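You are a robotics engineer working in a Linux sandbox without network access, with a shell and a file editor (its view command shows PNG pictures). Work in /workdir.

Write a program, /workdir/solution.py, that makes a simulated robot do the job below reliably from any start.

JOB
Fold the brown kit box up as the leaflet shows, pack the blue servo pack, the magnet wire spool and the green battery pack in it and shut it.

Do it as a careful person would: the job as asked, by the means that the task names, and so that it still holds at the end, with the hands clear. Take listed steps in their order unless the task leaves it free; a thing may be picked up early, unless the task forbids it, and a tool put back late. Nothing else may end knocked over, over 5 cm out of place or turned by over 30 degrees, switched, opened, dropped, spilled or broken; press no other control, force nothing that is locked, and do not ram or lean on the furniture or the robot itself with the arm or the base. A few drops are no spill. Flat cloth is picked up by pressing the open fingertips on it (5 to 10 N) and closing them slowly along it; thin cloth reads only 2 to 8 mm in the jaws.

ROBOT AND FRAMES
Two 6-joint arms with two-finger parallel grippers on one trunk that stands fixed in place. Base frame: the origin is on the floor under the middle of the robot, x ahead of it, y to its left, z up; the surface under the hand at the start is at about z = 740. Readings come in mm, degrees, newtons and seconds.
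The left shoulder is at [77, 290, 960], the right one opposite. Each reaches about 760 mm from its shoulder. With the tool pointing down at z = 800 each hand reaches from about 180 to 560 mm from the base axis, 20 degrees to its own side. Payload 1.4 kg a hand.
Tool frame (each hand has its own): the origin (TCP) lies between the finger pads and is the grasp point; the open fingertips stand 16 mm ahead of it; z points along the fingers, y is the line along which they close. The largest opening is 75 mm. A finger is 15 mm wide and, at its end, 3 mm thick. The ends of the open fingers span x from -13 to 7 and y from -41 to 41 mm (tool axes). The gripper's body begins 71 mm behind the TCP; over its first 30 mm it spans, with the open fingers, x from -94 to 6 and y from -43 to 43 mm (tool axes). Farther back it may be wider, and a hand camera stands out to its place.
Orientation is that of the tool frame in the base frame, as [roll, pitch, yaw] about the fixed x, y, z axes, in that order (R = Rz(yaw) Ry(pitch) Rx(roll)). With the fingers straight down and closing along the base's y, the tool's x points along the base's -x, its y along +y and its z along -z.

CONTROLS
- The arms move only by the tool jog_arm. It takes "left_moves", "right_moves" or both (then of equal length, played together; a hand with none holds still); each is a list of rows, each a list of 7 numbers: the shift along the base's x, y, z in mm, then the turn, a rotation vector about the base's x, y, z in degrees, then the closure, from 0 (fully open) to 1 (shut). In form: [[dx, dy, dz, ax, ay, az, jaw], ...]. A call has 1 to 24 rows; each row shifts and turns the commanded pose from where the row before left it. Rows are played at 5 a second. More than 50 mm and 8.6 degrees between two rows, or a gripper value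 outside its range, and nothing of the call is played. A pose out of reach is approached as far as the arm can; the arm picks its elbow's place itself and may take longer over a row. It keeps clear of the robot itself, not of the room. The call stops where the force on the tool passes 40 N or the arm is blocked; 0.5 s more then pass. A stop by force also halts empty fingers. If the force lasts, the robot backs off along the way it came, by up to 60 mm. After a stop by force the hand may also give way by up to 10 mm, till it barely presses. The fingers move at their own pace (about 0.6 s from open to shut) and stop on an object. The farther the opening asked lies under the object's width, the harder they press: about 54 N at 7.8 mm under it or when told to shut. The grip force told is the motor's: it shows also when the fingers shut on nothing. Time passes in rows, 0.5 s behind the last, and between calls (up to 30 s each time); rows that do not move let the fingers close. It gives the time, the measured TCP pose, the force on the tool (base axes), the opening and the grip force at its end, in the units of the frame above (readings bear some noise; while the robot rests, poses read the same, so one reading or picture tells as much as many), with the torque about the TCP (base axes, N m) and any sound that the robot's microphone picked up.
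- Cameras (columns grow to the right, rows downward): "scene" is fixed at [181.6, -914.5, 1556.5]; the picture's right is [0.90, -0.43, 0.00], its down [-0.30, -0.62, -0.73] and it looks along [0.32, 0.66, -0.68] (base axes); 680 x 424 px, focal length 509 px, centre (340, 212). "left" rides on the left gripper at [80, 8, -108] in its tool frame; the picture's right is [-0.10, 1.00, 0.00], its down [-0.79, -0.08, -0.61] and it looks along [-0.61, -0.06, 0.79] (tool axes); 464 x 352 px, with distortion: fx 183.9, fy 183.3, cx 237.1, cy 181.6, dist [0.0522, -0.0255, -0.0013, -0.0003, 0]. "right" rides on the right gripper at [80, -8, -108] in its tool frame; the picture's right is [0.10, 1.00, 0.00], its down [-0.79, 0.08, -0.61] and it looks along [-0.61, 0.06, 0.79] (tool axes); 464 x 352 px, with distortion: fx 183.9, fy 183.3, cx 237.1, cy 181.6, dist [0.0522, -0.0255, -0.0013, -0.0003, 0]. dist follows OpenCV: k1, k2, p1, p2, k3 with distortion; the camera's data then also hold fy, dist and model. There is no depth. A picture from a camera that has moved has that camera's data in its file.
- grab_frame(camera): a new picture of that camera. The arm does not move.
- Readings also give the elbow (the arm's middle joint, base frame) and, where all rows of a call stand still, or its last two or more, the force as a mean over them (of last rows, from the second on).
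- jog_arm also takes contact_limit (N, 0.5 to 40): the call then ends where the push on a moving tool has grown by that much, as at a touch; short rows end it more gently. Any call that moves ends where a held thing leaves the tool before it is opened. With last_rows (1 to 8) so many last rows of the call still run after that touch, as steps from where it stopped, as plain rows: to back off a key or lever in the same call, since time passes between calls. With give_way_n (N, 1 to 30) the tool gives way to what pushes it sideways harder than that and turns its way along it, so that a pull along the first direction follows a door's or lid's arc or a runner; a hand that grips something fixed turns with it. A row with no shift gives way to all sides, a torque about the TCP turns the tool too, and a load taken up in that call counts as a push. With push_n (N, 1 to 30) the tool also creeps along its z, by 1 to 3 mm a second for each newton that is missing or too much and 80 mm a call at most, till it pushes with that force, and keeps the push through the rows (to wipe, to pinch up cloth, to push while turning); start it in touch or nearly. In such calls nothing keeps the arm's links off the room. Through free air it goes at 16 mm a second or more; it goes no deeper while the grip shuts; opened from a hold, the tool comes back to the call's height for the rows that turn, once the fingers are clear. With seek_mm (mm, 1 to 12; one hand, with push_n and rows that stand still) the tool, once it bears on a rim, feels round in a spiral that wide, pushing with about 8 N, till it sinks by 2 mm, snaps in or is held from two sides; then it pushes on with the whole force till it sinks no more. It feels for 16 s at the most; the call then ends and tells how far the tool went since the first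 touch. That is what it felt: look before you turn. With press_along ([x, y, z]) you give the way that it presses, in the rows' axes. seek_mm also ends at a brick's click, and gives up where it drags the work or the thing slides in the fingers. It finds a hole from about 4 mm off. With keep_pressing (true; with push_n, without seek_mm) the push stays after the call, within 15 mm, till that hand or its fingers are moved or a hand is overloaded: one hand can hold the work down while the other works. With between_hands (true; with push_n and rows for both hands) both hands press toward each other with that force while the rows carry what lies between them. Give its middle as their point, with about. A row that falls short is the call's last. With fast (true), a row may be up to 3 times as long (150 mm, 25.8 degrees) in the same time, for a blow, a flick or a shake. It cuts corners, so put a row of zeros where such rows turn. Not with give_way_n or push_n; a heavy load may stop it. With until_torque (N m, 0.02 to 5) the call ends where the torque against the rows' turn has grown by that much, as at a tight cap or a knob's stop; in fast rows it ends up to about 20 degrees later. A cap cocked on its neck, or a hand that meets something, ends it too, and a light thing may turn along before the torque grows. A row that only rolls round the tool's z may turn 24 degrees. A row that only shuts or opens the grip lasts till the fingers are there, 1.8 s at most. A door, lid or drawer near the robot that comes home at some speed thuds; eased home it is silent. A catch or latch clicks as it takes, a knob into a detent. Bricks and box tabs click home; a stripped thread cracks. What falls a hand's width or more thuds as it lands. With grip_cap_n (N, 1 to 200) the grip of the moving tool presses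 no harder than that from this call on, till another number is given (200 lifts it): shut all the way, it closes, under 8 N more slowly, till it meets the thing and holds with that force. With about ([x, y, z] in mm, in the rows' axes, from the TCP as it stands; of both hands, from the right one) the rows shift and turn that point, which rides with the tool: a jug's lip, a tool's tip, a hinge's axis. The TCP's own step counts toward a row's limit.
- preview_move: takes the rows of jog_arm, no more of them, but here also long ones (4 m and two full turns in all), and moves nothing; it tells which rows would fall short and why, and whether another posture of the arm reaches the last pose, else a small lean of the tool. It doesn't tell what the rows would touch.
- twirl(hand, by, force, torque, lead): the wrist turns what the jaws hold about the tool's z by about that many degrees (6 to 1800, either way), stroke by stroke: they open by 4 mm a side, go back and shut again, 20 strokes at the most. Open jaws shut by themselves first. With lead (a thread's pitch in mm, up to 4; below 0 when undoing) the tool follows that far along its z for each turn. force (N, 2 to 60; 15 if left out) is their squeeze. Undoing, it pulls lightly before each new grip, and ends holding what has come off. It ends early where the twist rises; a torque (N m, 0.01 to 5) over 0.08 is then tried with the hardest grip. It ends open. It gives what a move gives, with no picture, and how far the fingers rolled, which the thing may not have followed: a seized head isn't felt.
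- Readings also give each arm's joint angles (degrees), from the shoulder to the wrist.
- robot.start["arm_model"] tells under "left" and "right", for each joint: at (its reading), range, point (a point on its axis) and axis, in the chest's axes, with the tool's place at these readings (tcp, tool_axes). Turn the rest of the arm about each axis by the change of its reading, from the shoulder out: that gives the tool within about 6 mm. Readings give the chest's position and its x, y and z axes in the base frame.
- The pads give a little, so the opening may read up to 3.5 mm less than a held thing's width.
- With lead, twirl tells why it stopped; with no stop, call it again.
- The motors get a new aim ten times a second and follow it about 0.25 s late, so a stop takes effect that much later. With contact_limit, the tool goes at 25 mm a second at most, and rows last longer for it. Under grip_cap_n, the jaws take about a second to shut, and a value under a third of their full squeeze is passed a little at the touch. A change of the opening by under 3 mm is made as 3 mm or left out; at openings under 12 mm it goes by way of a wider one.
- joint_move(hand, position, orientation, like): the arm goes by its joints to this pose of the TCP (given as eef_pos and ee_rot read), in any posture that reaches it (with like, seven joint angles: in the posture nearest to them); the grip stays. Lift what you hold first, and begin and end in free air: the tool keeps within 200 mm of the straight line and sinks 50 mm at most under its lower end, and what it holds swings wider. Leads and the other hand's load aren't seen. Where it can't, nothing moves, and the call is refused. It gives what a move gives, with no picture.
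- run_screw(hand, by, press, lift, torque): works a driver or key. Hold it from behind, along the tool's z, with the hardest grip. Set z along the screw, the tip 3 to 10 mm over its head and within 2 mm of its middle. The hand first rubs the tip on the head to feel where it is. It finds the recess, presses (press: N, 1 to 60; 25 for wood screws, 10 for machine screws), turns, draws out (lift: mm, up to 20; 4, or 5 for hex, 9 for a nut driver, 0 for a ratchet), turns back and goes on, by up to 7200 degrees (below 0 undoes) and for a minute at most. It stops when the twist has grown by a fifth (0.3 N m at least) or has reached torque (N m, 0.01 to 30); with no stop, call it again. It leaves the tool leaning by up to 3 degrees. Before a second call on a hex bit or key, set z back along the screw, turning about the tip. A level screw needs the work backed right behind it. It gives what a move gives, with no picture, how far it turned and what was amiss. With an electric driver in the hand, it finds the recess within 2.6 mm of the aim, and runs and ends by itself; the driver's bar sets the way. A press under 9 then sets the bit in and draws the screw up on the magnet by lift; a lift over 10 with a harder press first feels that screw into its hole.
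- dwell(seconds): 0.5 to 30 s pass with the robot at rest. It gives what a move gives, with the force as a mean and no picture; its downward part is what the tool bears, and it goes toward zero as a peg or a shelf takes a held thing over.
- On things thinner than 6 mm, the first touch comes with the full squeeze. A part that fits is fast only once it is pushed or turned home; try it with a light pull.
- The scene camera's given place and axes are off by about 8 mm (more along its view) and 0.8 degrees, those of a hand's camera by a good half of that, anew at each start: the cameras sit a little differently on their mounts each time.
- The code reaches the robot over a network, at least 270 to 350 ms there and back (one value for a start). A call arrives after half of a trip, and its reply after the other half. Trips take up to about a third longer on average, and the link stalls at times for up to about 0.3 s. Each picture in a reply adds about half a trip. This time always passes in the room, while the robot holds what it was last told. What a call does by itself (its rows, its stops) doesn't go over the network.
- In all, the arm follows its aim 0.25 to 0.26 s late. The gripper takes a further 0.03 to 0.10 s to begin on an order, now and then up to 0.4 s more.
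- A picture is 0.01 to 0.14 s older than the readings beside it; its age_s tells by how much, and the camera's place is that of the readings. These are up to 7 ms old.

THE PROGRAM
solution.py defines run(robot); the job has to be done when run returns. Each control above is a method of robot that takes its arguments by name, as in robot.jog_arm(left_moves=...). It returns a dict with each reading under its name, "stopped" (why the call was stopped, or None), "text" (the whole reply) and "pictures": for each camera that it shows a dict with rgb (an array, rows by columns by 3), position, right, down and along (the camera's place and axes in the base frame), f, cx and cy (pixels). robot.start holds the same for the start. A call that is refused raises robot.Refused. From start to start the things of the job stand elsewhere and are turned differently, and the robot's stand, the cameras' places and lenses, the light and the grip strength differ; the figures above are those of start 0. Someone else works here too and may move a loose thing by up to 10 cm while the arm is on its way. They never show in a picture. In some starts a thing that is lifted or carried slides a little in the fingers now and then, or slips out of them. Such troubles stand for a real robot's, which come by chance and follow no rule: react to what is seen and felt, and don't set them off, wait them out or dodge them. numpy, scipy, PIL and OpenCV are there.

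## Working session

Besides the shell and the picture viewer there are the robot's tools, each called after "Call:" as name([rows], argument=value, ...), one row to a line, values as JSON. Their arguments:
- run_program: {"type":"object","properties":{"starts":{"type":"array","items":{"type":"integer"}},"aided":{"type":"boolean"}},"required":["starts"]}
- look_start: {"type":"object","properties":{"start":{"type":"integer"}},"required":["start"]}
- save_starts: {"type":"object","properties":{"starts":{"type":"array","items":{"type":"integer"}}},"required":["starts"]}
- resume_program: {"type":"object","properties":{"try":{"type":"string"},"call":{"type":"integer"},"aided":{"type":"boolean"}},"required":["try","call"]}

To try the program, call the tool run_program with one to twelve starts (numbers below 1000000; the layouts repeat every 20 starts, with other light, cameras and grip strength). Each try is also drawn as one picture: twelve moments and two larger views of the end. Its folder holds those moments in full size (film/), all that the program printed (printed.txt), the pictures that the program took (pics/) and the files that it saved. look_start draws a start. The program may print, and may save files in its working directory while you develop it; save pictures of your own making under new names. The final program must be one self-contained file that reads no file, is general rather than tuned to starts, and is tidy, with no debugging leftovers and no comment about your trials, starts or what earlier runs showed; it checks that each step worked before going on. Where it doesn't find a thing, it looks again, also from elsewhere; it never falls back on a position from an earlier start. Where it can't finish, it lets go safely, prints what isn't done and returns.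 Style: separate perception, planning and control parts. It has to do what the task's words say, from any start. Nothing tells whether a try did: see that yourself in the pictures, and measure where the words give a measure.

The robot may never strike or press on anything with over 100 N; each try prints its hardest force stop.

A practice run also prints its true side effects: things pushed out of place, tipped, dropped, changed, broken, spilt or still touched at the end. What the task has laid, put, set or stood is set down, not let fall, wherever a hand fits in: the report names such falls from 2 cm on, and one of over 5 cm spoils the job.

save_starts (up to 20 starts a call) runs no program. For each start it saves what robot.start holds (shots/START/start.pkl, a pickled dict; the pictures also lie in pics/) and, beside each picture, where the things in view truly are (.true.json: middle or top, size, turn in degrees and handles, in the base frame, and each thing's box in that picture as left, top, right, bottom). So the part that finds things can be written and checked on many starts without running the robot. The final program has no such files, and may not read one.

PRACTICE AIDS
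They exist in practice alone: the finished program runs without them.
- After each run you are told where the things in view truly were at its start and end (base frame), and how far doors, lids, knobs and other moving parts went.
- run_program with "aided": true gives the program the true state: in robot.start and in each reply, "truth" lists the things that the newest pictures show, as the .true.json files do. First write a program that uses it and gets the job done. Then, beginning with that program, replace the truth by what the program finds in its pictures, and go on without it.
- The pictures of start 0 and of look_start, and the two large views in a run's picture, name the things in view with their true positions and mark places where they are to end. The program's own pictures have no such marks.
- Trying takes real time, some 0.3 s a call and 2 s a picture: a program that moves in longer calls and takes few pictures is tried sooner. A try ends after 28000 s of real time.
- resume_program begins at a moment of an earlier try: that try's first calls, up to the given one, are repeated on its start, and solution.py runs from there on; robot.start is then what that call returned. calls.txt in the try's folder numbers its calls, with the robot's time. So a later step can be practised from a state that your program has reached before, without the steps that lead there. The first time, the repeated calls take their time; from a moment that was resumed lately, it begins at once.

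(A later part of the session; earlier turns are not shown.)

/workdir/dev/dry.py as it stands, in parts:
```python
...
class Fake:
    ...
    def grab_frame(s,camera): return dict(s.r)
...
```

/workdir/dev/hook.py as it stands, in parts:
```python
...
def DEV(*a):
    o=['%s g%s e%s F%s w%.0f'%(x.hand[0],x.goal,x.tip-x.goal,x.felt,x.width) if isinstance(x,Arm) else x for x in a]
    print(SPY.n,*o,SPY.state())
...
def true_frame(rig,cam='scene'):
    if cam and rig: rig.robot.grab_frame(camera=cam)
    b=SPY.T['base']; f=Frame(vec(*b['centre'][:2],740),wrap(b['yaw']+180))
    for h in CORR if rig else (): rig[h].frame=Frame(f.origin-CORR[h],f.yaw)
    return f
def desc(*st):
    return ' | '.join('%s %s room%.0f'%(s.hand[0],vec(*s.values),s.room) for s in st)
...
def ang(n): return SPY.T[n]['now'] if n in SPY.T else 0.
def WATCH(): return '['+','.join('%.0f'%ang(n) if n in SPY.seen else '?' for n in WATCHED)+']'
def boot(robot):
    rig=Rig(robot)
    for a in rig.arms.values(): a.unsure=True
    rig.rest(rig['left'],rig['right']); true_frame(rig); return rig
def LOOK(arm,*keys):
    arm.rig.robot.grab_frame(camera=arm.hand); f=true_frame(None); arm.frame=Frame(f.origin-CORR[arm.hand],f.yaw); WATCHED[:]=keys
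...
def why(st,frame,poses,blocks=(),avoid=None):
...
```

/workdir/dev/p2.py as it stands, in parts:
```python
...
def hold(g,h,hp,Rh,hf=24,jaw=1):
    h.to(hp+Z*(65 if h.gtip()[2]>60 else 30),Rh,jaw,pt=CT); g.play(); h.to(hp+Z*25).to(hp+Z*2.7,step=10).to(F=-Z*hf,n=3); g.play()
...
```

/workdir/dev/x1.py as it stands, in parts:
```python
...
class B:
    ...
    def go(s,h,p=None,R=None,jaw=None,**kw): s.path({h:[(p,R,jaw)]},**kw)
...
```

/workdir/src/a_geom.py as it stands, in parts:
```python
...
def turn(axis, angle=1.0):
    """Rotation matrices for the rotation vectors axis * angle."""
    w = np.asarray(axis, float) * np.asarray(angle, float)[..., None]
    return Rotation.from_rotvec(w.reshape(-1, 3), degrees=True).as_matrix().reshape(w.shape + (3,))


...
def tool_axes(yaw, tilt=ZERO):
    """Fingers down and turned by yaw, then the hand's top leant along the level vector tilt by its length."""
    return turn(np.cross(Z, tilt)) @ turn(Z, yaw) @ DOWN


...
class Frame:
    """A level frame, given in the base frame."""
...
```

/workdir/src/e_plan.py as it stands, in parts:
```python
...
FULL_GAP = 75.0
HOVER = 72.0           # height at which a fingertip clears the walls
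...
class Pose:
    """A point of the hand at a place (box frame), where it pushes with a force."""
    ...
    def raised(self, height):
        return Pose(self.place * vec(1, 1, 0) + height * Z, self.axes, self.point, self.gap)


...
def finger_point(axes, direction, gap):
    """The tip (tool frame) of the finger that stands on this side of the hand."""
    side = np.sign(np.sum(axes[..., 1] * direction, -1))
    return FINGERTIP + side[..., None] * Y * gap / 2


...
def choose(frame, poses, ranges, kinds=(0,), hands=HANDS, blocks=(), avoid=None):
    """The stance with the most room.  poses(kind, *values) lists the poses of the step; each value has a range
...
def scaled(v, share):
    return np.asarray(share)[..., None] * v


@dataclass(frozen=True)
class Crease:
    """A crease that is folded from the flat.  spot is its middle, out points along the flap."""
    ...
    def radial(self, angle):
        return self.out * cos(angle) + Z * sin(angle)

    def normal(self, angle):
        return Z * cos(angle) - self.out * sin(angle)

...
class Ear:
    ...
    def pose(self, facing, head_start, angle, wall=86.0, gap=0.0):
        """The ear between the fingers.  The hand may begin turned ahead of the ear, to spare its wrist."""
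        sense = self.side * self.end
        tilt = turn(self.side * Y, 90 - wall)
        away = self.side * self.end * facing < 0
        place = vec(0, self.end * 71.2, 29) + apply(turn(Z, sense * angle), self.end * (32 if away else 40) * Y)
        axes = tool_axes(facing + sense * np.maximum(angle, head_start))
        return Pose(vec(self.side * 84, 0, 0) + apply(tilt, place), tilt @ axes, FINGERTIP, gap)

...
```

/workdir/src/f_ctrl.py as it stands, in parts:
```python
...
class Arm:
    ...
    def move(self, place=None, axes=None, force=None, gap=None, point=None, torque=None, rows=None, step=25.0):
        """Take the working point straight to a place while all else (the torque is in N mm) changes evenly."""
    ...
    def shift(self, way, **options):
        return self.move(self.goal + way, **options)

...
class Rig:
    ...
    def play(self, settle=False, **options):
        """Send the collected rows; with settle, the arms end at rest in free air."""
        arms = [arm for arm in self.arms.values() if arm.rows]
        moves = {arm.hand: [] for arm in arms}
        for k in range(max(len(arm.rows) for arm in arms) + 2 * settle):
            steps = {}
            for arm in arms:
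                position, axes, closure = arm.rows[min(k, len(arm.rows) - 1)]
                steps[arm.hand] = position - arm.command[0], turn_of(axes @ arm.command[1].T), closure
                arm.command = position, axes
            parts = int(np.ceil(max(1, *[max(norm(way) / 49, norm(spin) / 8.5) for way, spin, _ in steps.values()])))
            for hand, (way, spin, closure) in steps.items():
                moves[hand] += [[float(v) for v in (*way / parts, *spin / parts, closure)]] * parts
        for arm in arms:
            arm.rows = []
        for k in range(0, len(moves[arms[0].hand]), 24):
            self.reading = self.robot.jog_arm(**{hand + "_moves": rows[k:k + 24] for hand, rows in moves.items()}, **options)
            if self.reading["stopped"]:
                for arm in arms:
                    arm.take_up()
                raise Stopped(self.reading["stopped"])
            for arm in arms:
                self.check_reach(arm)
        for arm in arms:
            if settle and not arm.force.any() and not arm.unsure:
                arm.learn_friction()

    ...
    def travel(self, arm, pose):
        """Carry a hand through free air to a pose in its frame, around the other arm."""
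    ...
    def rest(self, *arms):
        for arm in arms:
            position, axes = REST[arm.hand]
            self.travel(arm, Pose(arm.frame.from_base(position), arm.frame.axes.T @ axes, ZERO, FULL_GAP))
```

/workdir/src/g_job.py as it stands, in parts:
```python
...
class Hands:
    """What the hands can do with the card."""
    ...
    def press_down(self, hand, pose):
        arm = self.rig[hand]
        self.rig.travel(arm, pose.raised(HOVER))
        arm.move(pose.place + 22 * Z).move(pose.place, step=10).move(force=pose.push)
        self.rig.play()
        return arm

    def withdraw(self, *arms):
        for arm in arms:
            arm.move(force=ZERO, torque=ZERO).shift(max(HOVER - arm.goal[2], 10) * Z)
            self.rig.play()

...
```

```bash
cd /workdir; python - <<'E'
s=open('src/e_plan.py').read()
s=s.replace("away = self.side * self.end * facing < 0","away = self.end * facing > 0").replace("(32 if away else 40)","(32 if away else 43)")
s=s.replace('''@dataclass(frozen=True)
class Hold:''','''class Roll:
    """The front wall is raised by one finger, and the other takes the creased inner wall down over the ears."""
    crease = Crease("front wall", vec(0, 74.5, CARD / 2), Y, 57, 12, 90)
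    lean = 38.0

    def pose(self, facing, slide, roll, place, lean, gap, force=None):
        axes = turn(Y, roll) @ tool_axes(facing)
        return Pose(place + scaled(X, slide), turn(-X, lean) @ axes, finger_point(axes, Y, gap), gap, force)

    def raising(self, values, angle):
        c = self.crease
        corner = c.spot + c.length * c.radial(angle) - CARD / 2 * c.normal(angle)
        overlap = min(max(corner[2] - 1, 0) / cos(self.lean), 19)
        force = 7 * c.normal(angle) - np.interp(angle, (20, 65), (5, 0)) * c.radial(angle)
        return self.pose(*values, corner - overlap * c.radial(max(angle, 90 - self.lean)), self.lean, FULL_GAP, force)

    def tucking(self, values, share):
        height, lean, gap, down = (np.interp(share, (0, 1, 2, 3), steps) for steps in (
            (39, 39, 36, 13), (self.lean, self.lean, 0, 0), (FULL_GAP, 44, 38, 32), (0, 1, 7, 5)))
        return self.pose(*values, vec(0, 76, height), lean, gap, -8 * Y - down * Z)

    def poses(self, *values):
        return [self.raising(values, 0).raised(HOVER), self.raising(values, 0), self.raising(values, 50),
                self.tucking(values, 1), self.tucking(values, 3)]

    def plan(self, frame, blocks=()):
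        return choose(frame, self.poses, [(-10, 0, 10, 4), (-20, 0, 20, 10)], (0, 180), blocks=blocks)


@dataclass(frozen=True)
class Hold:''')
open('src/e_plan.py','w').write(s)
E
cat >> src/g_job.py <<'E'

    def roll_over(self, stance, start):
        rig, arm, roll, values = self.rig, self.rig[stance.hand], Roll(), stance.values
        first = roll.raising(values, start)
        beside = Pose(first.place + 12 * Y, first.axes, first.point, first.gap)
        arm.go(beside.raised(max(beside.place[2], 20))).go(beside, step=8).go(first, force=-4 * Y - 2 * Z, rows=3)
        rig.play()
        DEV('roll', arm, WATCH())
        for k, angle in enumerate(np.linspace(start, 90, int((90 - start) / 6) + 2)[1:]):
            arm.go(roll.raising(values, angle), rows=1)
            if k % 4 == 3: rig.play(); DEV('%.0f' % angle, arm, WATCH())
        rig.play(); DEV('up', arm, WATCH()); rig.robot.grab_frame(camera=arm.hand)
        for share, rows in ((1, 4), (1.5, 4), (2, 4), (2.5, 3), (3, 3)):
            arm.go(roll.tucking(values, share), rows=rows)
            rig.play(grip_cap_n=200); DEV(share, arm, WATCH())
        for gap in (24, 16, 11, 7, 0):
            last = roll.tucking(values, 3)
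            arm.move(gap=gap, point=finger_point(last.axes, Y, max(gap, 9)), force=-5 * Y - 3 * Z, rows=2)
            rig.play(); DEV('gap', gap, arm, rig.reading[arm.hand + '_finger_force'], WATCH())
        rig.robot.grab_frame(camera=arm.hand)
        arm.move(force=ZERO, rows=2).move(gap=24, rows=3).shift(60 * Z)
        rig.play(); DEV('released', WATCH())
E
cat >> dev/hook.py <<'E'
BOXWALLS=[(82,95,-80,80,48),(-95,-82,-80,80,48),(25,95,-88,-70,56),(-95,-25,-88,-70,56)]
def t_roll(rig):
    H=Hands(rig); f=true_frame(rig,None); st=Roll().plan(f); hold=Hold(vec(0,-30,0),(25,12),20); h=hold.plan(f,[st],BOXWALLS); print('roll',desc(st,h))
    holder=H.press_down(h.hand,hold.poses(*h.values)[1]); arm=rig[st.hand]
    rig.travel(arm,Roll().poses(*st.values)[0]); LOOK(arm,'fw','wt','iw','ffe','nfe'); H.roll_over(st,ang('fw'))
    rig.rest(arm); H.withdraw(holder); rig.rest(holder); true_frame(rig); DEV('rolled')
E
cat > solution.py <<'E'
exec(open('/workdir/dev/hook.py').read())
@wrapped
def run(robot):
    rig=boot(robot)
    t_roll(rig)
E
python dev/dry.py; grep -v "^[0-9]" /tmp/dry/out.txt; tail -1 runs/038_start15/calls.txt
cat > t.py <<'E'
exec(open('/workdir/dev/hook.py').read())
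f=Frame(vec(359,90,740),-2)
st=Roll().plan(f); hold=Hold(vec(0,-30,0),(25,12),20); h=hold.plan(f,[st],BOXWALLS); print('roll',desc(st,h)); why(st,f,Roll().poses); why(h,f,hold.poses,BOXWALLS,st.balls)
E
python t.py
```

```text
roll l [ 0.   0.1 -0.3] room24 | r [  0.   -5.1 -12.  -69.2 -10.4  -7.6] room15
end 0.0
283 641.2 s grab_frame
roll l [ 0.   0.1 -0.3] room24 | r [  0.  -10.1  -4.7  75.6 -18.7 -28. ] room17
   q [  0.  28. 109.  44.  38.   3.] reach 98 aimj 88 shelf [130. 130.] lead 0 fing 168 balls 238 
   q [  0.  39. 113.  30.  38.   3.] reach 110 aimj 88 shelf [107. 104.] lead 31 fing 24 balls 94 
   q [ -5.  33. 113.  31.  38.  -4.] reach 110 aimj 88 shelf [113. 109.] lead 28 fing 82 balls 153 
   q [ -7.  33. 113.  30.  38.  -6.] reach 110 aimj 90 shelf [109. 109.] lead 24 fing 102 balls 153 
   q [-24.  38. 104.  37.  -0. -22.] reach 112 aimj 111 shelf [104. 103.] lead 35 fing 66 balls 179 
   q [ 53.  28. 110.   8.  -1. -21.] reach 140 aimj 130 shelf [101. 101.] lead 0 fing 88 balls 156 [72. 62. 40. 30. 17.]
   q [ 53.  38. 113.  -5.  -1. -21.] reach 133 aimj 115 shelf [ 65. 101.] lead 119 fing 19 balls 29 [50. 55. 29. 19. 10.]Traceback (most recent call last):
  File "/workdir/dev/dry.py", line 21, in <module>
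    runpy.run_path('/workdir/solution.py')['run'](Fake(15)); sys.stdout=so
    ~~~~~~~~~~~~~~~~~~~~~~~~~~~~~~~~~~~~~~~~~~~~~^^^^^^^^^^
  File "<string>", line 29, in run
  File "/workdir/solution.py", line 5, in run
    t_roll(rig)
    ~~~~~~^^^^^
  File "<string>", line 80, in t_roll
  File "<string>", line 737, in roll_over
  File "<string>", line 559, in play
ValueError: max() iterable argument is empty
```

```bash
cd /workdir; python - <<'E'
s=open('src/f_ctrl.py').read()
s=s.replace("        moves = {arm.hand: [] for arm in arms}\n","        if not arms:\n            return\n        moves = {arm.hand: [] for arm in arms}\n")
open('src/f_ctrl.py','w').write(s)
E
python dev/dry.py; tail -1 /tmp/dry/out.txt
```

```text
20 lines

end 0.0
```

Call:
resume_program(try="038_start15", call=283, aided=true)

```text
start 15: the program ran to its end; ended at 694 s after 31 calls; force stops 0; side effects: none; picture: runs/039_start15/film.png
truly, at the start (base frame, mm): brown kit box middle [370.0, 62.0, 741.0], turned -179.0 degrees; blue servo pack middle [599.0, 108.0, 752.0], turned 80.0 degrees; brown kit box inside top [370.0, 60.0, 743.0], turned -179.0 degrees; magnet wire spool middle [598.0, -19.0, 751.0], turned 16.0 degrees; green battery pack middle [564.0, -115.0, 751.0], turned -117.0 degrees; brown kit box right lid wing middle [276.0, -137.0, 741.0], turned to 0.0 degrees (shut 90.0, open 0.0); brown kit box right front ear middle [259.0, 160.0, 741.0], turned to -0.0 degrees (shut 90.0, open 0.0); brown kit box front wall middle [368.0, 161.0, 741.0], turned to -0.0 degrees (shut 90.0, open 0.0); brown kit box lid middle [374.0, -132.0, 741.0], turned to 0.0 degrees (shut 90.0, open 0.0); brown kit box wall top middle [367.0, 189.0, 741.0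], turned to -0.0 degrees (shut 90.0, open 0.0); brown kit box right side middle [261.0, 59.0, 741.0], turned to -0.0 degrees (shut 90.0, open 0.0); brown kit box right back ear middle [264.0, -39.0, 741.0], turned to 0.0 degrees (shut 90.0, open 0.0); brown kit box inner wall middle [367.0, 216.0, 741.0], turned to 0.0 degrees (shut 90.0, open 0.0); brown kit box back wall middle [372.0, -38.0, 741.0], turned to -0.0 degrees (shut 90.0, open 0.0); brown kit box lid flap middle [376.0, -221.0, 741.0], turned to 0.0 degrees (shut 90.0, open 0.0); brown kit box left lid wing middle [472.0, -133.0, 741.0], turned to 0.0 degrees (shut 90.0, open 0.0)
truly, at the end (base frame, mm): brown kit box middle [361.0, 88.0, 741.0], turned 176.0 degrees; blue servo pack middle [599.0, 108.0, 752.0], turned 80.0 degrees; brown kit box inside top [361.0, 86.0, 743.0], turned 176.0 degrees; magnet wire spool middle [598.0, -19.0, 751.0], turned 16.0 degrees; green battery pack middle [530.0, -125.0, 751.0], turned -122.0 degrees; red t-shirt middle [345.0, 402.0, 775.0], its own corners (two of the hem, then the upper outer ends) [[300.0, 396.0, 743.0], [340.0, 389.0, 741.0], [391.0, 329.0, 741.0], [325.0, 503.0, 741.0]], the middle of its top edge [399.0, 416.0, 747.0], 20% lying open; folded blue t-shirt middle [398.0, -350.0, 771.0], turned -89.0 degrees; folded blue t-shirt middle [400.0, -338.0, 750.0], turned -91.0 degrees; brown kit box wall top middle [367.0, 191.0, 785.0], turned to 1.5 degrees (shut 90.0, open 0.0); brown kit box inner wall middle [366.0, 174.0, 804.0], turned to 82.3 degrees (shut 90.0, open 0.0); brown kit box right front ear middle [302.0, 168.0, 773.0], turned to 79.7 degrees (shut 90.0, open 0.0); brown kit box lid flap middle [344.0, -174.0, 762.0],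 turned to 90.8 degrees (shut 90.0, open 0.0); brown kit box front wall middle [366.0, 176.0, 762.0], turned to 56.4 degrees (shut 90.0, open 0.0); brown kit box left front ear middle [429.0, 161.0, 773.0], turned to 77.4 degrees (shut 90.0, open 0.0); blue tray middle [329.0, -570.0, 757.0], turned -90.0 degrees; brown kit box right lid wing middle [263.0, -103.0, 759.0], turned to 71.0 degrees (shut 90.0, open 0.0)
truly, parts that move: brown kit box right lid wing turns from 90 (shut) to 0 (open) degrees: 0 at the start, 0 to 71.2 on the way, 71 at the end; brown kit box right front ear turns from 90 (shut) to 0 (open) degrees: -0 at the start, -0.1 to 148.6 on the way, 79.7 at the end; brown kit box front wall turns from 90 (shut) to 0 (open) degrees: -0 at the start, -1 to 98.2 on the way, 56.4 at the end; brown kit box lid turns from 90 (shut) to 0 (open) degrees: 0 at the start, -0.2 to 2.8 on the way, -0.2 at the end; brown kit box wall top turns from 90 (shut) to 0 (open) degrees: -0 at the start, -0.1 to 12.1 on the way, 1.5 at the end; brown kit box right side turns from 90 (shut) to 0 (open) degrees: -0 at the start, -0 to 88.3 on the way, 73.6 at the end; brown kit box right back ear turns from 90 (shut) to 0 (open) degrees: 0 at the start, 0 to 146.2 on the way, 77.7 at the end; brown kit box inner wall turns from 90 (shut) to 0 (open) degrees: 0 at the start, 0 to 152 on the way, 82.3 at the end
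```

```bash
cd /workdir; ./o | sed 's/ [a-z]*=[-0-9]*//g' | cut -c1-200
```

```text
roll l [ 0.   0.1 -0.3] room24 | r [  0.  -10.1  -4.7  75.6 -18.7 -28. ] room17
10 roll l g[  0.1 122.    1. ] e[-1.8 -1.7  0.8] F[2.  4.8 0.3] w75 [17,1,82,72,79] B(359,90,741)-2/0
11 34 l g[  0.1 110.7  17.4] e[ -2.9 -12.3   5.6] F[ 0.8  3.1 -5.2] w75 [48,1,82,75,79] B(359,90,741)-2/0
12 57 l g[ 0.1 96.6 32.3] e[-1.6 -9.   4.3] F[ 0.3  3.3 -6.1] w75 [75,1,82,84,85] B(359,90,741)-2/0
13 79 l g[ 0.1 83.2 38.4] e[-0.9 -6.5  2.7] F[ 1.2  5.9 -3.8] w75 [92,0,74,100,95] B(359,90,741)-2/0
14 up l g[ 0.1 75.8 39.4] e[-1.  -1.5  1.9] F[ 2.1  7.4 -1.7] w75 [94,0,74,103,105] B(359,90,741)-2/0
16 1 l g[ 0.1 76.  39. ] e[ 1.3 -4.2  3.4] F[-1.5  5.4  3.9] w44 [95,0,74,112,116] B(360,88,741)-4/0
17 1.5 l g[ 0.1 76.  37.5] e[ 2.  -7.1  7. ] F[-1.3  8.8  5.7] w41 [97,4,74,120,127] B(360,88,741)-4/0
18 2 l g[ 0.1 76.  36. ] e[  2.5 -10.6  18.7] F[-3.1  9.5 16.4] w37 [98,7,72,122,127] B(360,88,741)-4/0
19 2.5 l g[ 0.1 76.  24.5] e[  2.2 -12.4  28.8] F[ 0.3  6.6 23.2] w35 [98,8,73,124,127] B(360,88,741)-4/0
20 3 l g[ 0.1 76.  13. ] e[  2.4 -13.6  39.9] F[-1.   6.3 28.2] w34 [97,8,74,124,127] B(360,88,741)-4/0
21 gap 24 l g[ 0.1 76.  13. ] e[  3.5 -12.6  40.3] F[-0.2  2.7 24. ] w26 11.0 [97,9,73,125,128] B(360,88,741)-4/0
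22 gap 16 l g[ 0.1 76.  13. ] e[  4.1 -12.6  41.3] F[ 1.7  1.2 22.9] w17 3.7 [97,8,74,126,128] B(360,88,741)-4/0
23 gap 11 l g[ 0.1 76.  13. ] e[  4.2 -12.9  41.4] F[ 1.5  2.6 22.7] w12 2.6 [98,8,74,126,128] B(360,88,741)-4/0
24 gap 7 l g[ 0.1 76.  13. ] e[  4.2 -12.2  41.4] F[ 1.5  2.  22.8] w7 4.7 [98,8,74,127,129] B(360,88,741)-4/0
25 gap 0 l g[ 0.1 76.  13. ] e[ 4.1 -9.8 41.4] F[ 0.3  4.7 23. ] w0 39.7 [98,7,74,130,131] B(360,88,741)-4/0
27 released [68,2,85,82,82] B(361,88,741)-4/0
31 rolled B(361,88,741)-4/0
end None
```

```bash
cd /workdir; ls; wc -l src/* dev/*.py; cat solution.py
```

```text
dev
o
old
pics
runs
shots
solution.py
src
start0
t.py
view
    88 src/a_geom.py
    91 src/b_kin.py
     7 src/c_box.py
   238 src/e_plan.py
   197 src/f_ctrl.py
   128 src/g_job.py
    25 dev/blk.py
    17 dev/blk2.py
    17 dev/cfit.py
    39 dev/cfit2.py
    47 dev/cfit3.py
    48 dev/cfit4.py
     4 dev/chk.py
    22 dev/cm.py
    14 dev/cmd.py
    41 dev/csamp.py
    33 dev/csamp2.py
    12 dev/cval.py
    22 dev/dry.py
    11 dev/fr.py
    81 dev/hook.py
    25 dev/kfit.py
    30 dev/kin0.py
    28 dev/kin1.py
    21 dev/kp.py
    29 dev/kp2.py
    12 dev/lay.py
    18 dev/lg.py
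    64 dev/p1.py
    73 dev/p2.py
     9 dev/rw.py
    18 dev/sheet.py
    21 dev/sol_fold.py
    13 dev/tr.py
    59 dev/v0.py
    28 dev/v1.py
    14 dev/v2.py
    23 dev/v3.py
    27 dev/v4.py
    32 dev/v5.py
    18 dev/v6.py
    40 dev/x0.py
   118 dev/x1.py
   120 dev/x2.py
  2022 total
exec(open('/workdir/dev/hook.py').read())
@wrapped
def run(robot):
    rig=boot(robot)
    t_roll(rig)
```

```bash
cd /workdir; cat src/a_geom.py src/b_kin.py src/c_box.py src/e_plan.py
```

```text
"""Fold the kit box, pack the three parts in it and shut it.

Units are mm, degrees and newtons.  The box frame has its origin on the table under the middle of the box's
floor; its x points to the far side wall and its y to the front (the wall that is rolled over).
"""
import re
from dataclasses import dataclass

import cv2
import numpy as np
from scipy.spatial.transform import Rotation

# =====================================================================================================
# Geometry
# =====================================================================================================

TABLE_Z = 740.0
X, Y, Z = np.eye(3)
ZERO = np.zeros(3)
DOWN = np.diag([-1.0, 1.0, -1.0])


class Failed(Exception):
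    """A step of the job could not be done."""


def vec(*values):
    return np.array(values, float)


def cos(angle):
    return np.cos(np.radians(angle))


def sin(angle):
    return np.sin(np.radians(angle))


def wrap(angle, period=360.0):
    return (angle + period / 2) % period - period / 2


def norm(v):
    return np.linalg.norm(v, axis=-1)


def heading(v):
    return np.degrees(np.arctan2(v[..., 1], v[..., 0]))


def turn(axis, angle=1.0):
    """Rotation matrices for the rotation vectors axis * angle."""
    w = np.asarray(axis, float) * np.asarray(angle, float)[..., None]
    return Rotation.from_rotvec(w.reshape(-1, 3), degrees=True).as_matrix().reshape(w.shape + (3,))


def turn_of(matrix):
    return Rotation.from_matrix(matrix).as_rotvec(degrees=True)


def apply(matrix, v):
    return np.einsum("...ij,...j->...i", matrix, v)


def tool_axes(yaw, tilt=ZERO):
    """Fingers down and turned by yaw, then the hand's top leant along the level vector tilt by its length."""
    return turn(np.cross(Z, tilt)) @ turn(Z, yaw) @ DOWN


@dataclass
class Frame:
    """A level frame, given in the base frame."""
    origin: np.ndarray
    yaw: float

    @property
    def axes(self):
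        return turn(Z, self.yaw)

    def to_base(self, p):
        return self.origin + apply(self.axes, p)

    def from_base(self, p):
        return apply(self.axes.T, p - self.origin)


BASE = Frame(vec(0, 0, TABLE_Z), 0.0)


# =====================================================================================================
# The arms: kinematics, compliance and the room they take up.  All of it works on stacks of poses.
# =====================================================================================================

SHOULDER = {"left": vec(60, 300, 960), "right": vec(60, -300, 960)}
WRIST_TO_TCP = vec(44, 0, 166.25)
UPPER_ARM, FOREARM, WRIST_LINK = vec(0, 0, 264), vec(-60, 0, 245), vec(0, 0, 74)
JOINT_LOW, JOINT_HIGH = vec(-140, -88, 2, -88, -88, -118), vec(140, 118, 175, 88, 88, 118)
JOINT_STIFFNESS = vec(76, 76, 76, 13, 13, 10)       # N m / rad
JOINT_FRICTION = vec(0.25, 1.2, 0.8, 0.9, 0.55, 0.5)  # lag in degrees
SHELF_FRONT, SHELF_BOTTOM, SHELF_TOP = 160.0, 792.0, 864.0

# Balls that outline an arm: link (0 tool, 1 and 2 wrist, 3 forearm, 4 upper arm), centre in its axes, radius.
BALL_PAIRS = [(0, -5, 40, 29, 6), (0, 6, 51, -29, 6), (0, 1, 60, -66, 5), (0, -54, 55, -28, 3), (0, -95, 14, -101, 3),
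              (0, -52, 63, -76, 3), (0, -91, 59, -59, 5), (0, -21, 30, -23, 6), (2, -84, 20, -4, 12),
              (2, -9, 19, -71, 29), (3, -15, 27, -12, 21), (3, 63, 21, -242, 37), (3, 15, 42, -215, 40)]
BALL_SINGLES = [(0, -16, 7, -115, 17), (0, -44, -2, -92, 10), (0, 95, 2, -125, 10), (0, 39, -4, -127, 4),
                (0, 90, -4, -107, 4), (0, -89, 8, -62, 8), (1, -3, 1, 12, 30), (1, -4, -1, -15, 29), (2, 11, 0, 32, 21),
                (2, -68, 0, 11, 29), (2, -67, -1, -21, 31), (2, 0, 0, -58, 46), (2, -39, 0, -29, 31),
                (3, -13, 1, 6, 32), (3, -2, 0, -32, 43), (3, 0, 0, -89, 35), (3, 0, 0, -135, 32), (3, 0, 0, -185, 30),
                (4, 3, 0, -54, 45), (4, 2, 1, -110, 36)]
BALLS = np.vstack([BALL_PAIRS, np.multiply(BALL_PAIRS, [1, 1, -1, 1, 1]), BALL_SINGLES]).astype(float)
BEHIND_FINGERS = (BALLS[:, 0] > 0) | (BALLS[:, 3] < -50)
BALL_REACH = (BALLS[:, 4:] + BALLS[:, 4]).astype(np.float32)


def solve_joints(hand, position, axes):
    """Joint angles for TCP poses, and roughly how many mm are left to the end of the arm's range."""
    wrist = position - apply(axes, WRIST_TO_TCP) - SHOULDER[hand]
    swing = heading(wrist)
    m = turn(Z, -swing) @ axes
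    pitch = np.degrees(np.arctan2(m[..., 0, 2], m[..., 2, 2])) % 360
    r = norm(wrist[..., :2]) - 20 - WRIST_LINK[2] * sin(pitch)
    z = wrist[..., 2] - WRIST_LINK[2] * cos(pitch)
    upper, fore = norm(UPPER_ARM), norm(FOREARM)
    bend = np.arccos(np.clip((r * r + z * z - upper ** 2 - fore ** 2) / (2 * upper * fore), -1, 1))
    lift = np.degrees(np.arctan2(r, z) - np.arctan2(fore * np.sin(bend), upper + fore * np.cos(bend)))
    elbow = np.degrees(bend + np.arctan2(-FOREARM[0], FOREARM[2]))
    q = np.stack([swing, lift, elbow, pitch - lift - elbow, -np.degrees(np.arcsin(np.clip(m[..., 1, 2], -1, 1))),
                  np.degrees(np.arctan2(m[..., 1, 0], m[..., 1, 1]))], -1)
    return q, np.minimum(upper + fore - np.hypot(r, z), joint_room(q))


def joint_room(q):
    return 2 * np.minimum(q - JOINT_LOW, JOINT_HIGH - q).min(-1)


def link_frames(hand, q):
    """Places and axes of the six joints' links, from the shoulder out."""
    axes = [turn(Z, q[..., 0])]
    for axis, k in ((Y, 1), (Y, 2), (Y, 3), (X, 4), (Z, 5)):
        axes.append(axes[-1] @ turn(axis, q[..., k]))
    places = [SHOULDER[hand] + 0 * q[..., :3]]
    for link, offset in zip(axes, (20 * X, UPPER_ARM, FOREARM, WRIST_LINK, ZERO)):
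        places.append(places[-1] + apply(link, offset))
    return places, axes


def tcp_pose(hand, q):
    places, axes = link_frames(hand, q)
    return places[5] + apply(axes[5], WRIST_TO_TCP), axes[5]


def deflection(hand, q, point, force, torque=ZERO):
    """How far the joints' aim has to lie beyond q for the hand to push with this force at this place."""
    places, axes = link_frames(hand, q)
    torques = [np.sum(link[..., k] * (np.cross(point - place, force) + torque), -1)
               for place, link, k in zip(places, axes, (2, 1, 1, 1, 0, 2))]
    return np.degrees(np.stack(torques, -1) / 1000 / JOINT_STIFFNESS)


def ball_centres(hand, q):
    places, axes = link_frames(hand, q)
    origins = np.stack([places[5] + apply(axes[5], WRIST_TO_TCP), places[4], places[4], places[3], places[2]], -2)
    link = BALLS[:, 0].astype(int)
    return origins[..., link, :] + apply(np.stack(axes[:0:-1], -3)[..., link, :, :], BALLS[:, 1:4])


def room_to_shelf(centres):
    ahead = np.maximum(centres[..., 0] - SHELF_FRONT, -20)
    beside = np.maximum(centres[..., 2] - SHELF_TOP, SHELF_BOTTOM - centres[..., 2])
    gap = np.where(beside > 0, np.hypot(np.maximum(ahead, 0), beside), np.maximum(ahead, beside))
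    return (gap - BALLS[:, 4]).min(-1)


def room_between(a, b):
    a, b = ((centres - SHOULDER["left"]).astype(np.float32) for centres in (a, b))
    square = (a * a).sum(-1)[..., :, None] + (b * b).sum(-1)[..., None, :] - 2 * a @ np.swapaxes(b, -1, -2)
    return (np.sqrt(np.abs(square)) - BALL_REACH).min((-1, -2))


# =====================================================================================================
# The box
# =====================================================================================================

CARD = 2.7


# =====================================================================================================
# Planning: where and how the hands stand for a step
# =====================================================================================================

FINGERTIP = vec(4, 0, 16)
FULL_GAP = 75.0
HOVER = 72.0           # height at which a fingertip clears the walls
AMPLE_ROOM = 24.0
MOST_LEAD = 110.0      # the robot takes an aim much farther from the tool than this for a blocked arm
HANDS = ("left", "right")


def other_hand(hand):
    return "left" if hand == "right" else "right"


@dataclass
class Pose:
    """A point of the hand at a place (box frame), where it pushes with a force."""
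    place: np.ndarray
    axes: np.ndarray
    point: np.ndarray
    gap: float = 0.0
    force: np.ndarray = None

    @property
    def push(self):
        return ZERO if self.force is None else self.force

    def raised(self, height):
        return Pose(self.place * vec(1, 1, 0) + height * Z, self.axes, self.point, self.gap)


@dataclass
class Stance:
    """A hand, the values chosen for its step, the room that is left, and the balls that its arm passes through."""
    hand: str
    values: tuple
    room: float
    balls: np.ndarray


def finger_point(axes, direction, gap):
    """The tip (tool frame) of the finger that stands on this side of the hand."""
    side = np.sign(np.sum(axes[..., 1] * direction, -1))
    return FINGERTIP + side[..., None] * Y * gap / 2


def finger_outline(gap):
    """Points on the wedge-shaped fingers, in the tool frame, leaving out the very tips."""
    return vec(*[(7 - share * 1.15 * h, side * (gap / 2 + back * (3 + 0.36 * h)), 16 - h)
                 for h in (14, 28, 48, 70) for share in (0, 0.5, 1) for side in (-1, 1) for back in (0, 1)])


def room_to_blocks(points, radii, blocks):
    """Clearance of clouds of balls from the table and from blocks (x0, x1, y0, y1, top) that stand on it."""
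    room = (points[..., 2] - radii).min(-1)
    for x0, x1, y0, y1, top in blocks:
        beyond = np.stack([np.maximum(x0 - points[..., 0], points[..., 0] - x1),
                           np.maximum(y0 - points[..., 1], points[..., 1] - y1), points[..., 2] - top], -1)
        room = np.minimum(room, (norm(np.maximum(beyond, 0)) + np.minimum(beyond.max(-1), 0) - radii).min(-1))
    return 2 * room + 12


def assess(hand, frame, pose, blocks=()):
    """The room that a pose leaves, and the balls that outline the arm as it is aimed and as it stands."""
    tcp = pose.place - apply(pose.axes, pose.point)
    q, room = solve_joints(hand, frame.to_base(tcp), frame.axes @ pose.axes)
    aim = q + deflection(hand, q, frame.to_base(pose.place), apply(frame.axes, pose.push))
    balls = ball_centres(hand, np.stack([aim, q]))
    fingers = tcp[..., None, :] + apply(pose.axes[..., None, :, :], finger_outline(pose.gap))
    lead = norm(tcp_pose(hand, aim)[0] - frame.to_base(tcp))
    rooms = [room + 10, joint_room(aim), *room_to_shelf(balls), AMPLE_ROOM + (MOST_LEAD - 15 - lead) / 4,
             room_to_blocks(fingers, 0, blocks),
             room_to_blocks(frame.from_base(balls[1][..., BEHIND_FINGERS, :]), BALLS[BEHIND_FINGERS, 4], blocks)]
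    return np.min(rooms, 0), balls


def search(rate, low, high, rounds=4):
    """The best values within bounds, by repeated sampling; rate gives (room, cost) for a stack of values."""
    random = np.random.default_rng(0)
    count = 20 + 20 * len(low)
    values = random.uniform(low, high, (2 * count, len(low)))
    for _ in range(rounds):
        room, cost = rate(values)
        merit = np.minimum(room, AMPLE_ROOM) - cost
        order = np.argsort(-merit)[:count // 8]
        best = values[order]
        values = np.vstack([best, np.clip(best[random.integers(len(best) // 2, size=count)]
                                          + random.normal(size=(count, len(low))) * 0.7 * best.std(0), low, high)])
    return best[0], room[order[0]], merit[order[0]]


def choose(frame, poses, ranges, kinds=(0,), hands=HANDS, blocks=(), avoid=None):
    """The stance with the most room.  poses(kind, *values) lists the poses of the step; each value has a range
    (least, best, most, the room that it is worth to stay at the best)."""
    low, best, high, worth = vec(*ranges).T

    def rate(hand, kind, values):
        room, balls = zip(*[assess(hand, frame, pose, blocks) for pose in poses(kind, *values.T)])
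        if avoid is not None:
            room += tuple(room_between(own, other[:, None]).min(0) for own in balls for other in avoid)
        cost = (worth * ((values - best) / np.maximum(high - best, best - low)) ** 2).sum(-1)
        return np.min(room, 0), cost

    options = [(*search(lambda values: rate(hand, kind, values), low, high), hand, kind) for hand in hands for kind in kinds]
    values, room, _, hand, kind = max(options, key=lambda option: option[2])
    values = (kind, *map(np.asarray, values))
    return Stance(hand, values, room, np.array([assess(hand, frame, pose)[1] for pose in poses(*values)]))


def scaled(v, share):
    return np.asarray(share)[..., None] * v


@dataclass(frozen=True)
class Crease:
    """A crease that is folded from the flat.  spot is its middle, out points along the flap."""
    panel: str
    spot: np.ndarray
    out: np.ndarray
    length: float
    half_span: float
    overfold: float

    @property
    def along(self):
        return np.cross(Z, self.out)

    def radial(self, angle):
        return self.out * cos(angle) + Z * sin(angle)

    def normal(self, angle):
        return Z * cos(angle) - self.out * sin(angle)

    def pose(self, facing, slide, roll, inside, lean, gap, force=None):
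        """The jaws across the crease, the inner fingertip on the card, the hand leant the way that the flap folds."""
        axes = turn(self.out, roll) @ tool_axes(heading(self.along) + facing)
        place = self.spot - inside * self.out + scaled(self.along, slide) + CARD * Z
        return Pose(place, turn(-self.along, lean) @ axes, finger_point(axes, -self.out, gap), gap, force)

    def poses(self, *values):
        inside = FULL_GAP - 8 - self.length
        return [self.pose(*values, inside, 0, FULL_GAP).raised(HOVER), self.pose(*values, inside, 0, FULL_GAP, -24 * Z - 6 * self.out),
                self.pose(*values, 10, 40, 50, -22 * Z - 6 * self.out), self.pose(*values, inside + 10, 47, 25, -14 * Z)]

    def plan(self, frame, blocks=()):
        return choose(frame, self.poses, [(-self.half_span, 0, self.half_span, 1), (-28, 0, 28, 7)], (0, 180), blocks=blocks)


EAR_OVERFOLD = 148.0


@dataclass(frozen=True)
class Ear:
    """An ear of a standing side wall; side and end tell at which corner of the box."""
    panel: str
    side: int
    end: int

    def pose(self, facing, head_start, angle, wall=86.0, gap=0.0):
        """The ear between the fingers.  The hand may begin turned ahead of the ear, to spare its wrist."""
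        sense = self.side * self.end
        tilt = turn(self.side * Y, 90 - wall)
        away = self.end * facing > 0
        place = vec(0, self.end * 71.2, 29) + apply(turn(Z, sense * angle), self.end * (32 if away else 43) * Y)
        axes = tool_axes(facing + sense * np.maximum(angle, head_start))
        return Pose(vec(self.side * 84, 0, 0) + apply(tilt, place), tilt @ axes, FINGERTIP, gap)

    def poses(self, *values):
        return [self.pose(*values, 0).raised(HOVER)] + [self.pose(*values, angle) for angle in (0, 75, EAR_OVERFOLD)]

    def plan(self, frame, hand):
        return choose(frame, self.poses, [(0, 0, 45, 10)], (90, -90), [hand])


class Roll:
    """The front wall is raised by one finger, and the other takes the creased inner wall down over the ears."""
    crease = Crease("front wall", vec(0, 74.5, CARD / 2), Y, 57, 12, 90)
    lean = 38.0

    def pose(self, facing, slide, roll, place, lean, gap, force=None):
        axes = turn(Y, roll) @ tool_axes(facing)
        return Pose(place + scaled(X, slide), turn(-X, lean) @ axes, finger_point(axes, Y, gap), gap, force)

    def raising(self, values, angle):
        c = self.crease
        corner = c.spot + c.length * c.radial(angle) - CARD / 2 * c.normal(angle)
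        overlap = min(max(corner[2] - 1, 0) / cos(self.lean), 19)
        force = 7 * c.normal(angle) - np.interp(angle, (20, 65), (5, 0)) * c.radial(angle)
        return self.pose(*values, corner - overlap * c.radial(max(angle, 90 - self.lean)), self.lean, FULL_GAP, force)

    def tucking(self, values, share):
        height, lean, gap, down = (np.interp(share, (0, 1, 2, 3), steps) for steps in (
            (39, 39, 36, 13), (self.lean, self.lean, 0, 0), (FULL_GAP, 44, 38, 32), (0, 1, 7, 5)))
        return self.pose(*values, vec(0, 76, height), lean, gap, -8 * Y - down * Z)

    def poses(self, *values):
        return [self.raising(values, 0).raised(HOVER), self.raising(values, 0), self.raising(values, 50),
                self.tucking(values, 1), self.tucking(values, 3)]

    def plan(self, frame, blocks=()):
        return choose(frame, self.poses, [(-10, 0, 10, 4), (-20, 0, 20, 10)], (0, 180), blocks=blocks)


@dataclass(frozen=True)
class Hold:
    """Where the shut fingers may press the card down: within spread of a spot."""
    spot: np.ndarray
    spread: tuple
    force: float

    def poses(self, _, x, y, yaw, lean_x, lean_y):
        pose = Pose(self.spot + scaled(X, x) + scaled(Y, y) + CARD * Z, tool_axes(yaw, scaled(X, lean_x) + scaled(Y, lean_y)),
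                    FINGERTIP, 0, -self.force * Z)
        return [pose.raised(HOVER), pose]

    def plan(self, frame, works, blocks=()):
        ranges = [(-s, 0, s, 3) for s in self.spread] + [(-170, 0, 170, 1), (-28, 0, 28, 4), (-28, 0, 28, 4)]
        return choose(frame, self.poses, ranges, hands=[other_hand(works[0].hand)], blocks=blocks,
                      avoid=np.vstack([work.balls for work in works]))


def plan_route(hand, start, goal, other, via):
    """Joint way points from start to goal that keep clear of the other arm's balls; None if there are none."""
    floor = min(tcp_pose(hand, q)[0][2] for q in (start, goal)) - 15
    best, best_room = None, -np.inf
    for points in [[start, goal]] + [[start, q, goal] for q in via]:
        q = np.vstack([np.linspace(a, b, 12)[1:-1] for a, b in zip(points, points[1:])])
        balls = ball_centres(hand, q)
        room = min(room_between(balls, other).min(), room_to_shelf(balls).min(),
                   2 * (tcp_pose(hand, q)[0][:, 2].min() - floor) + 10)
        if room > best_room:
            best, best_room = points[1:], room
        if room > 12:
            break
    return best if best_room > -3 else None
```

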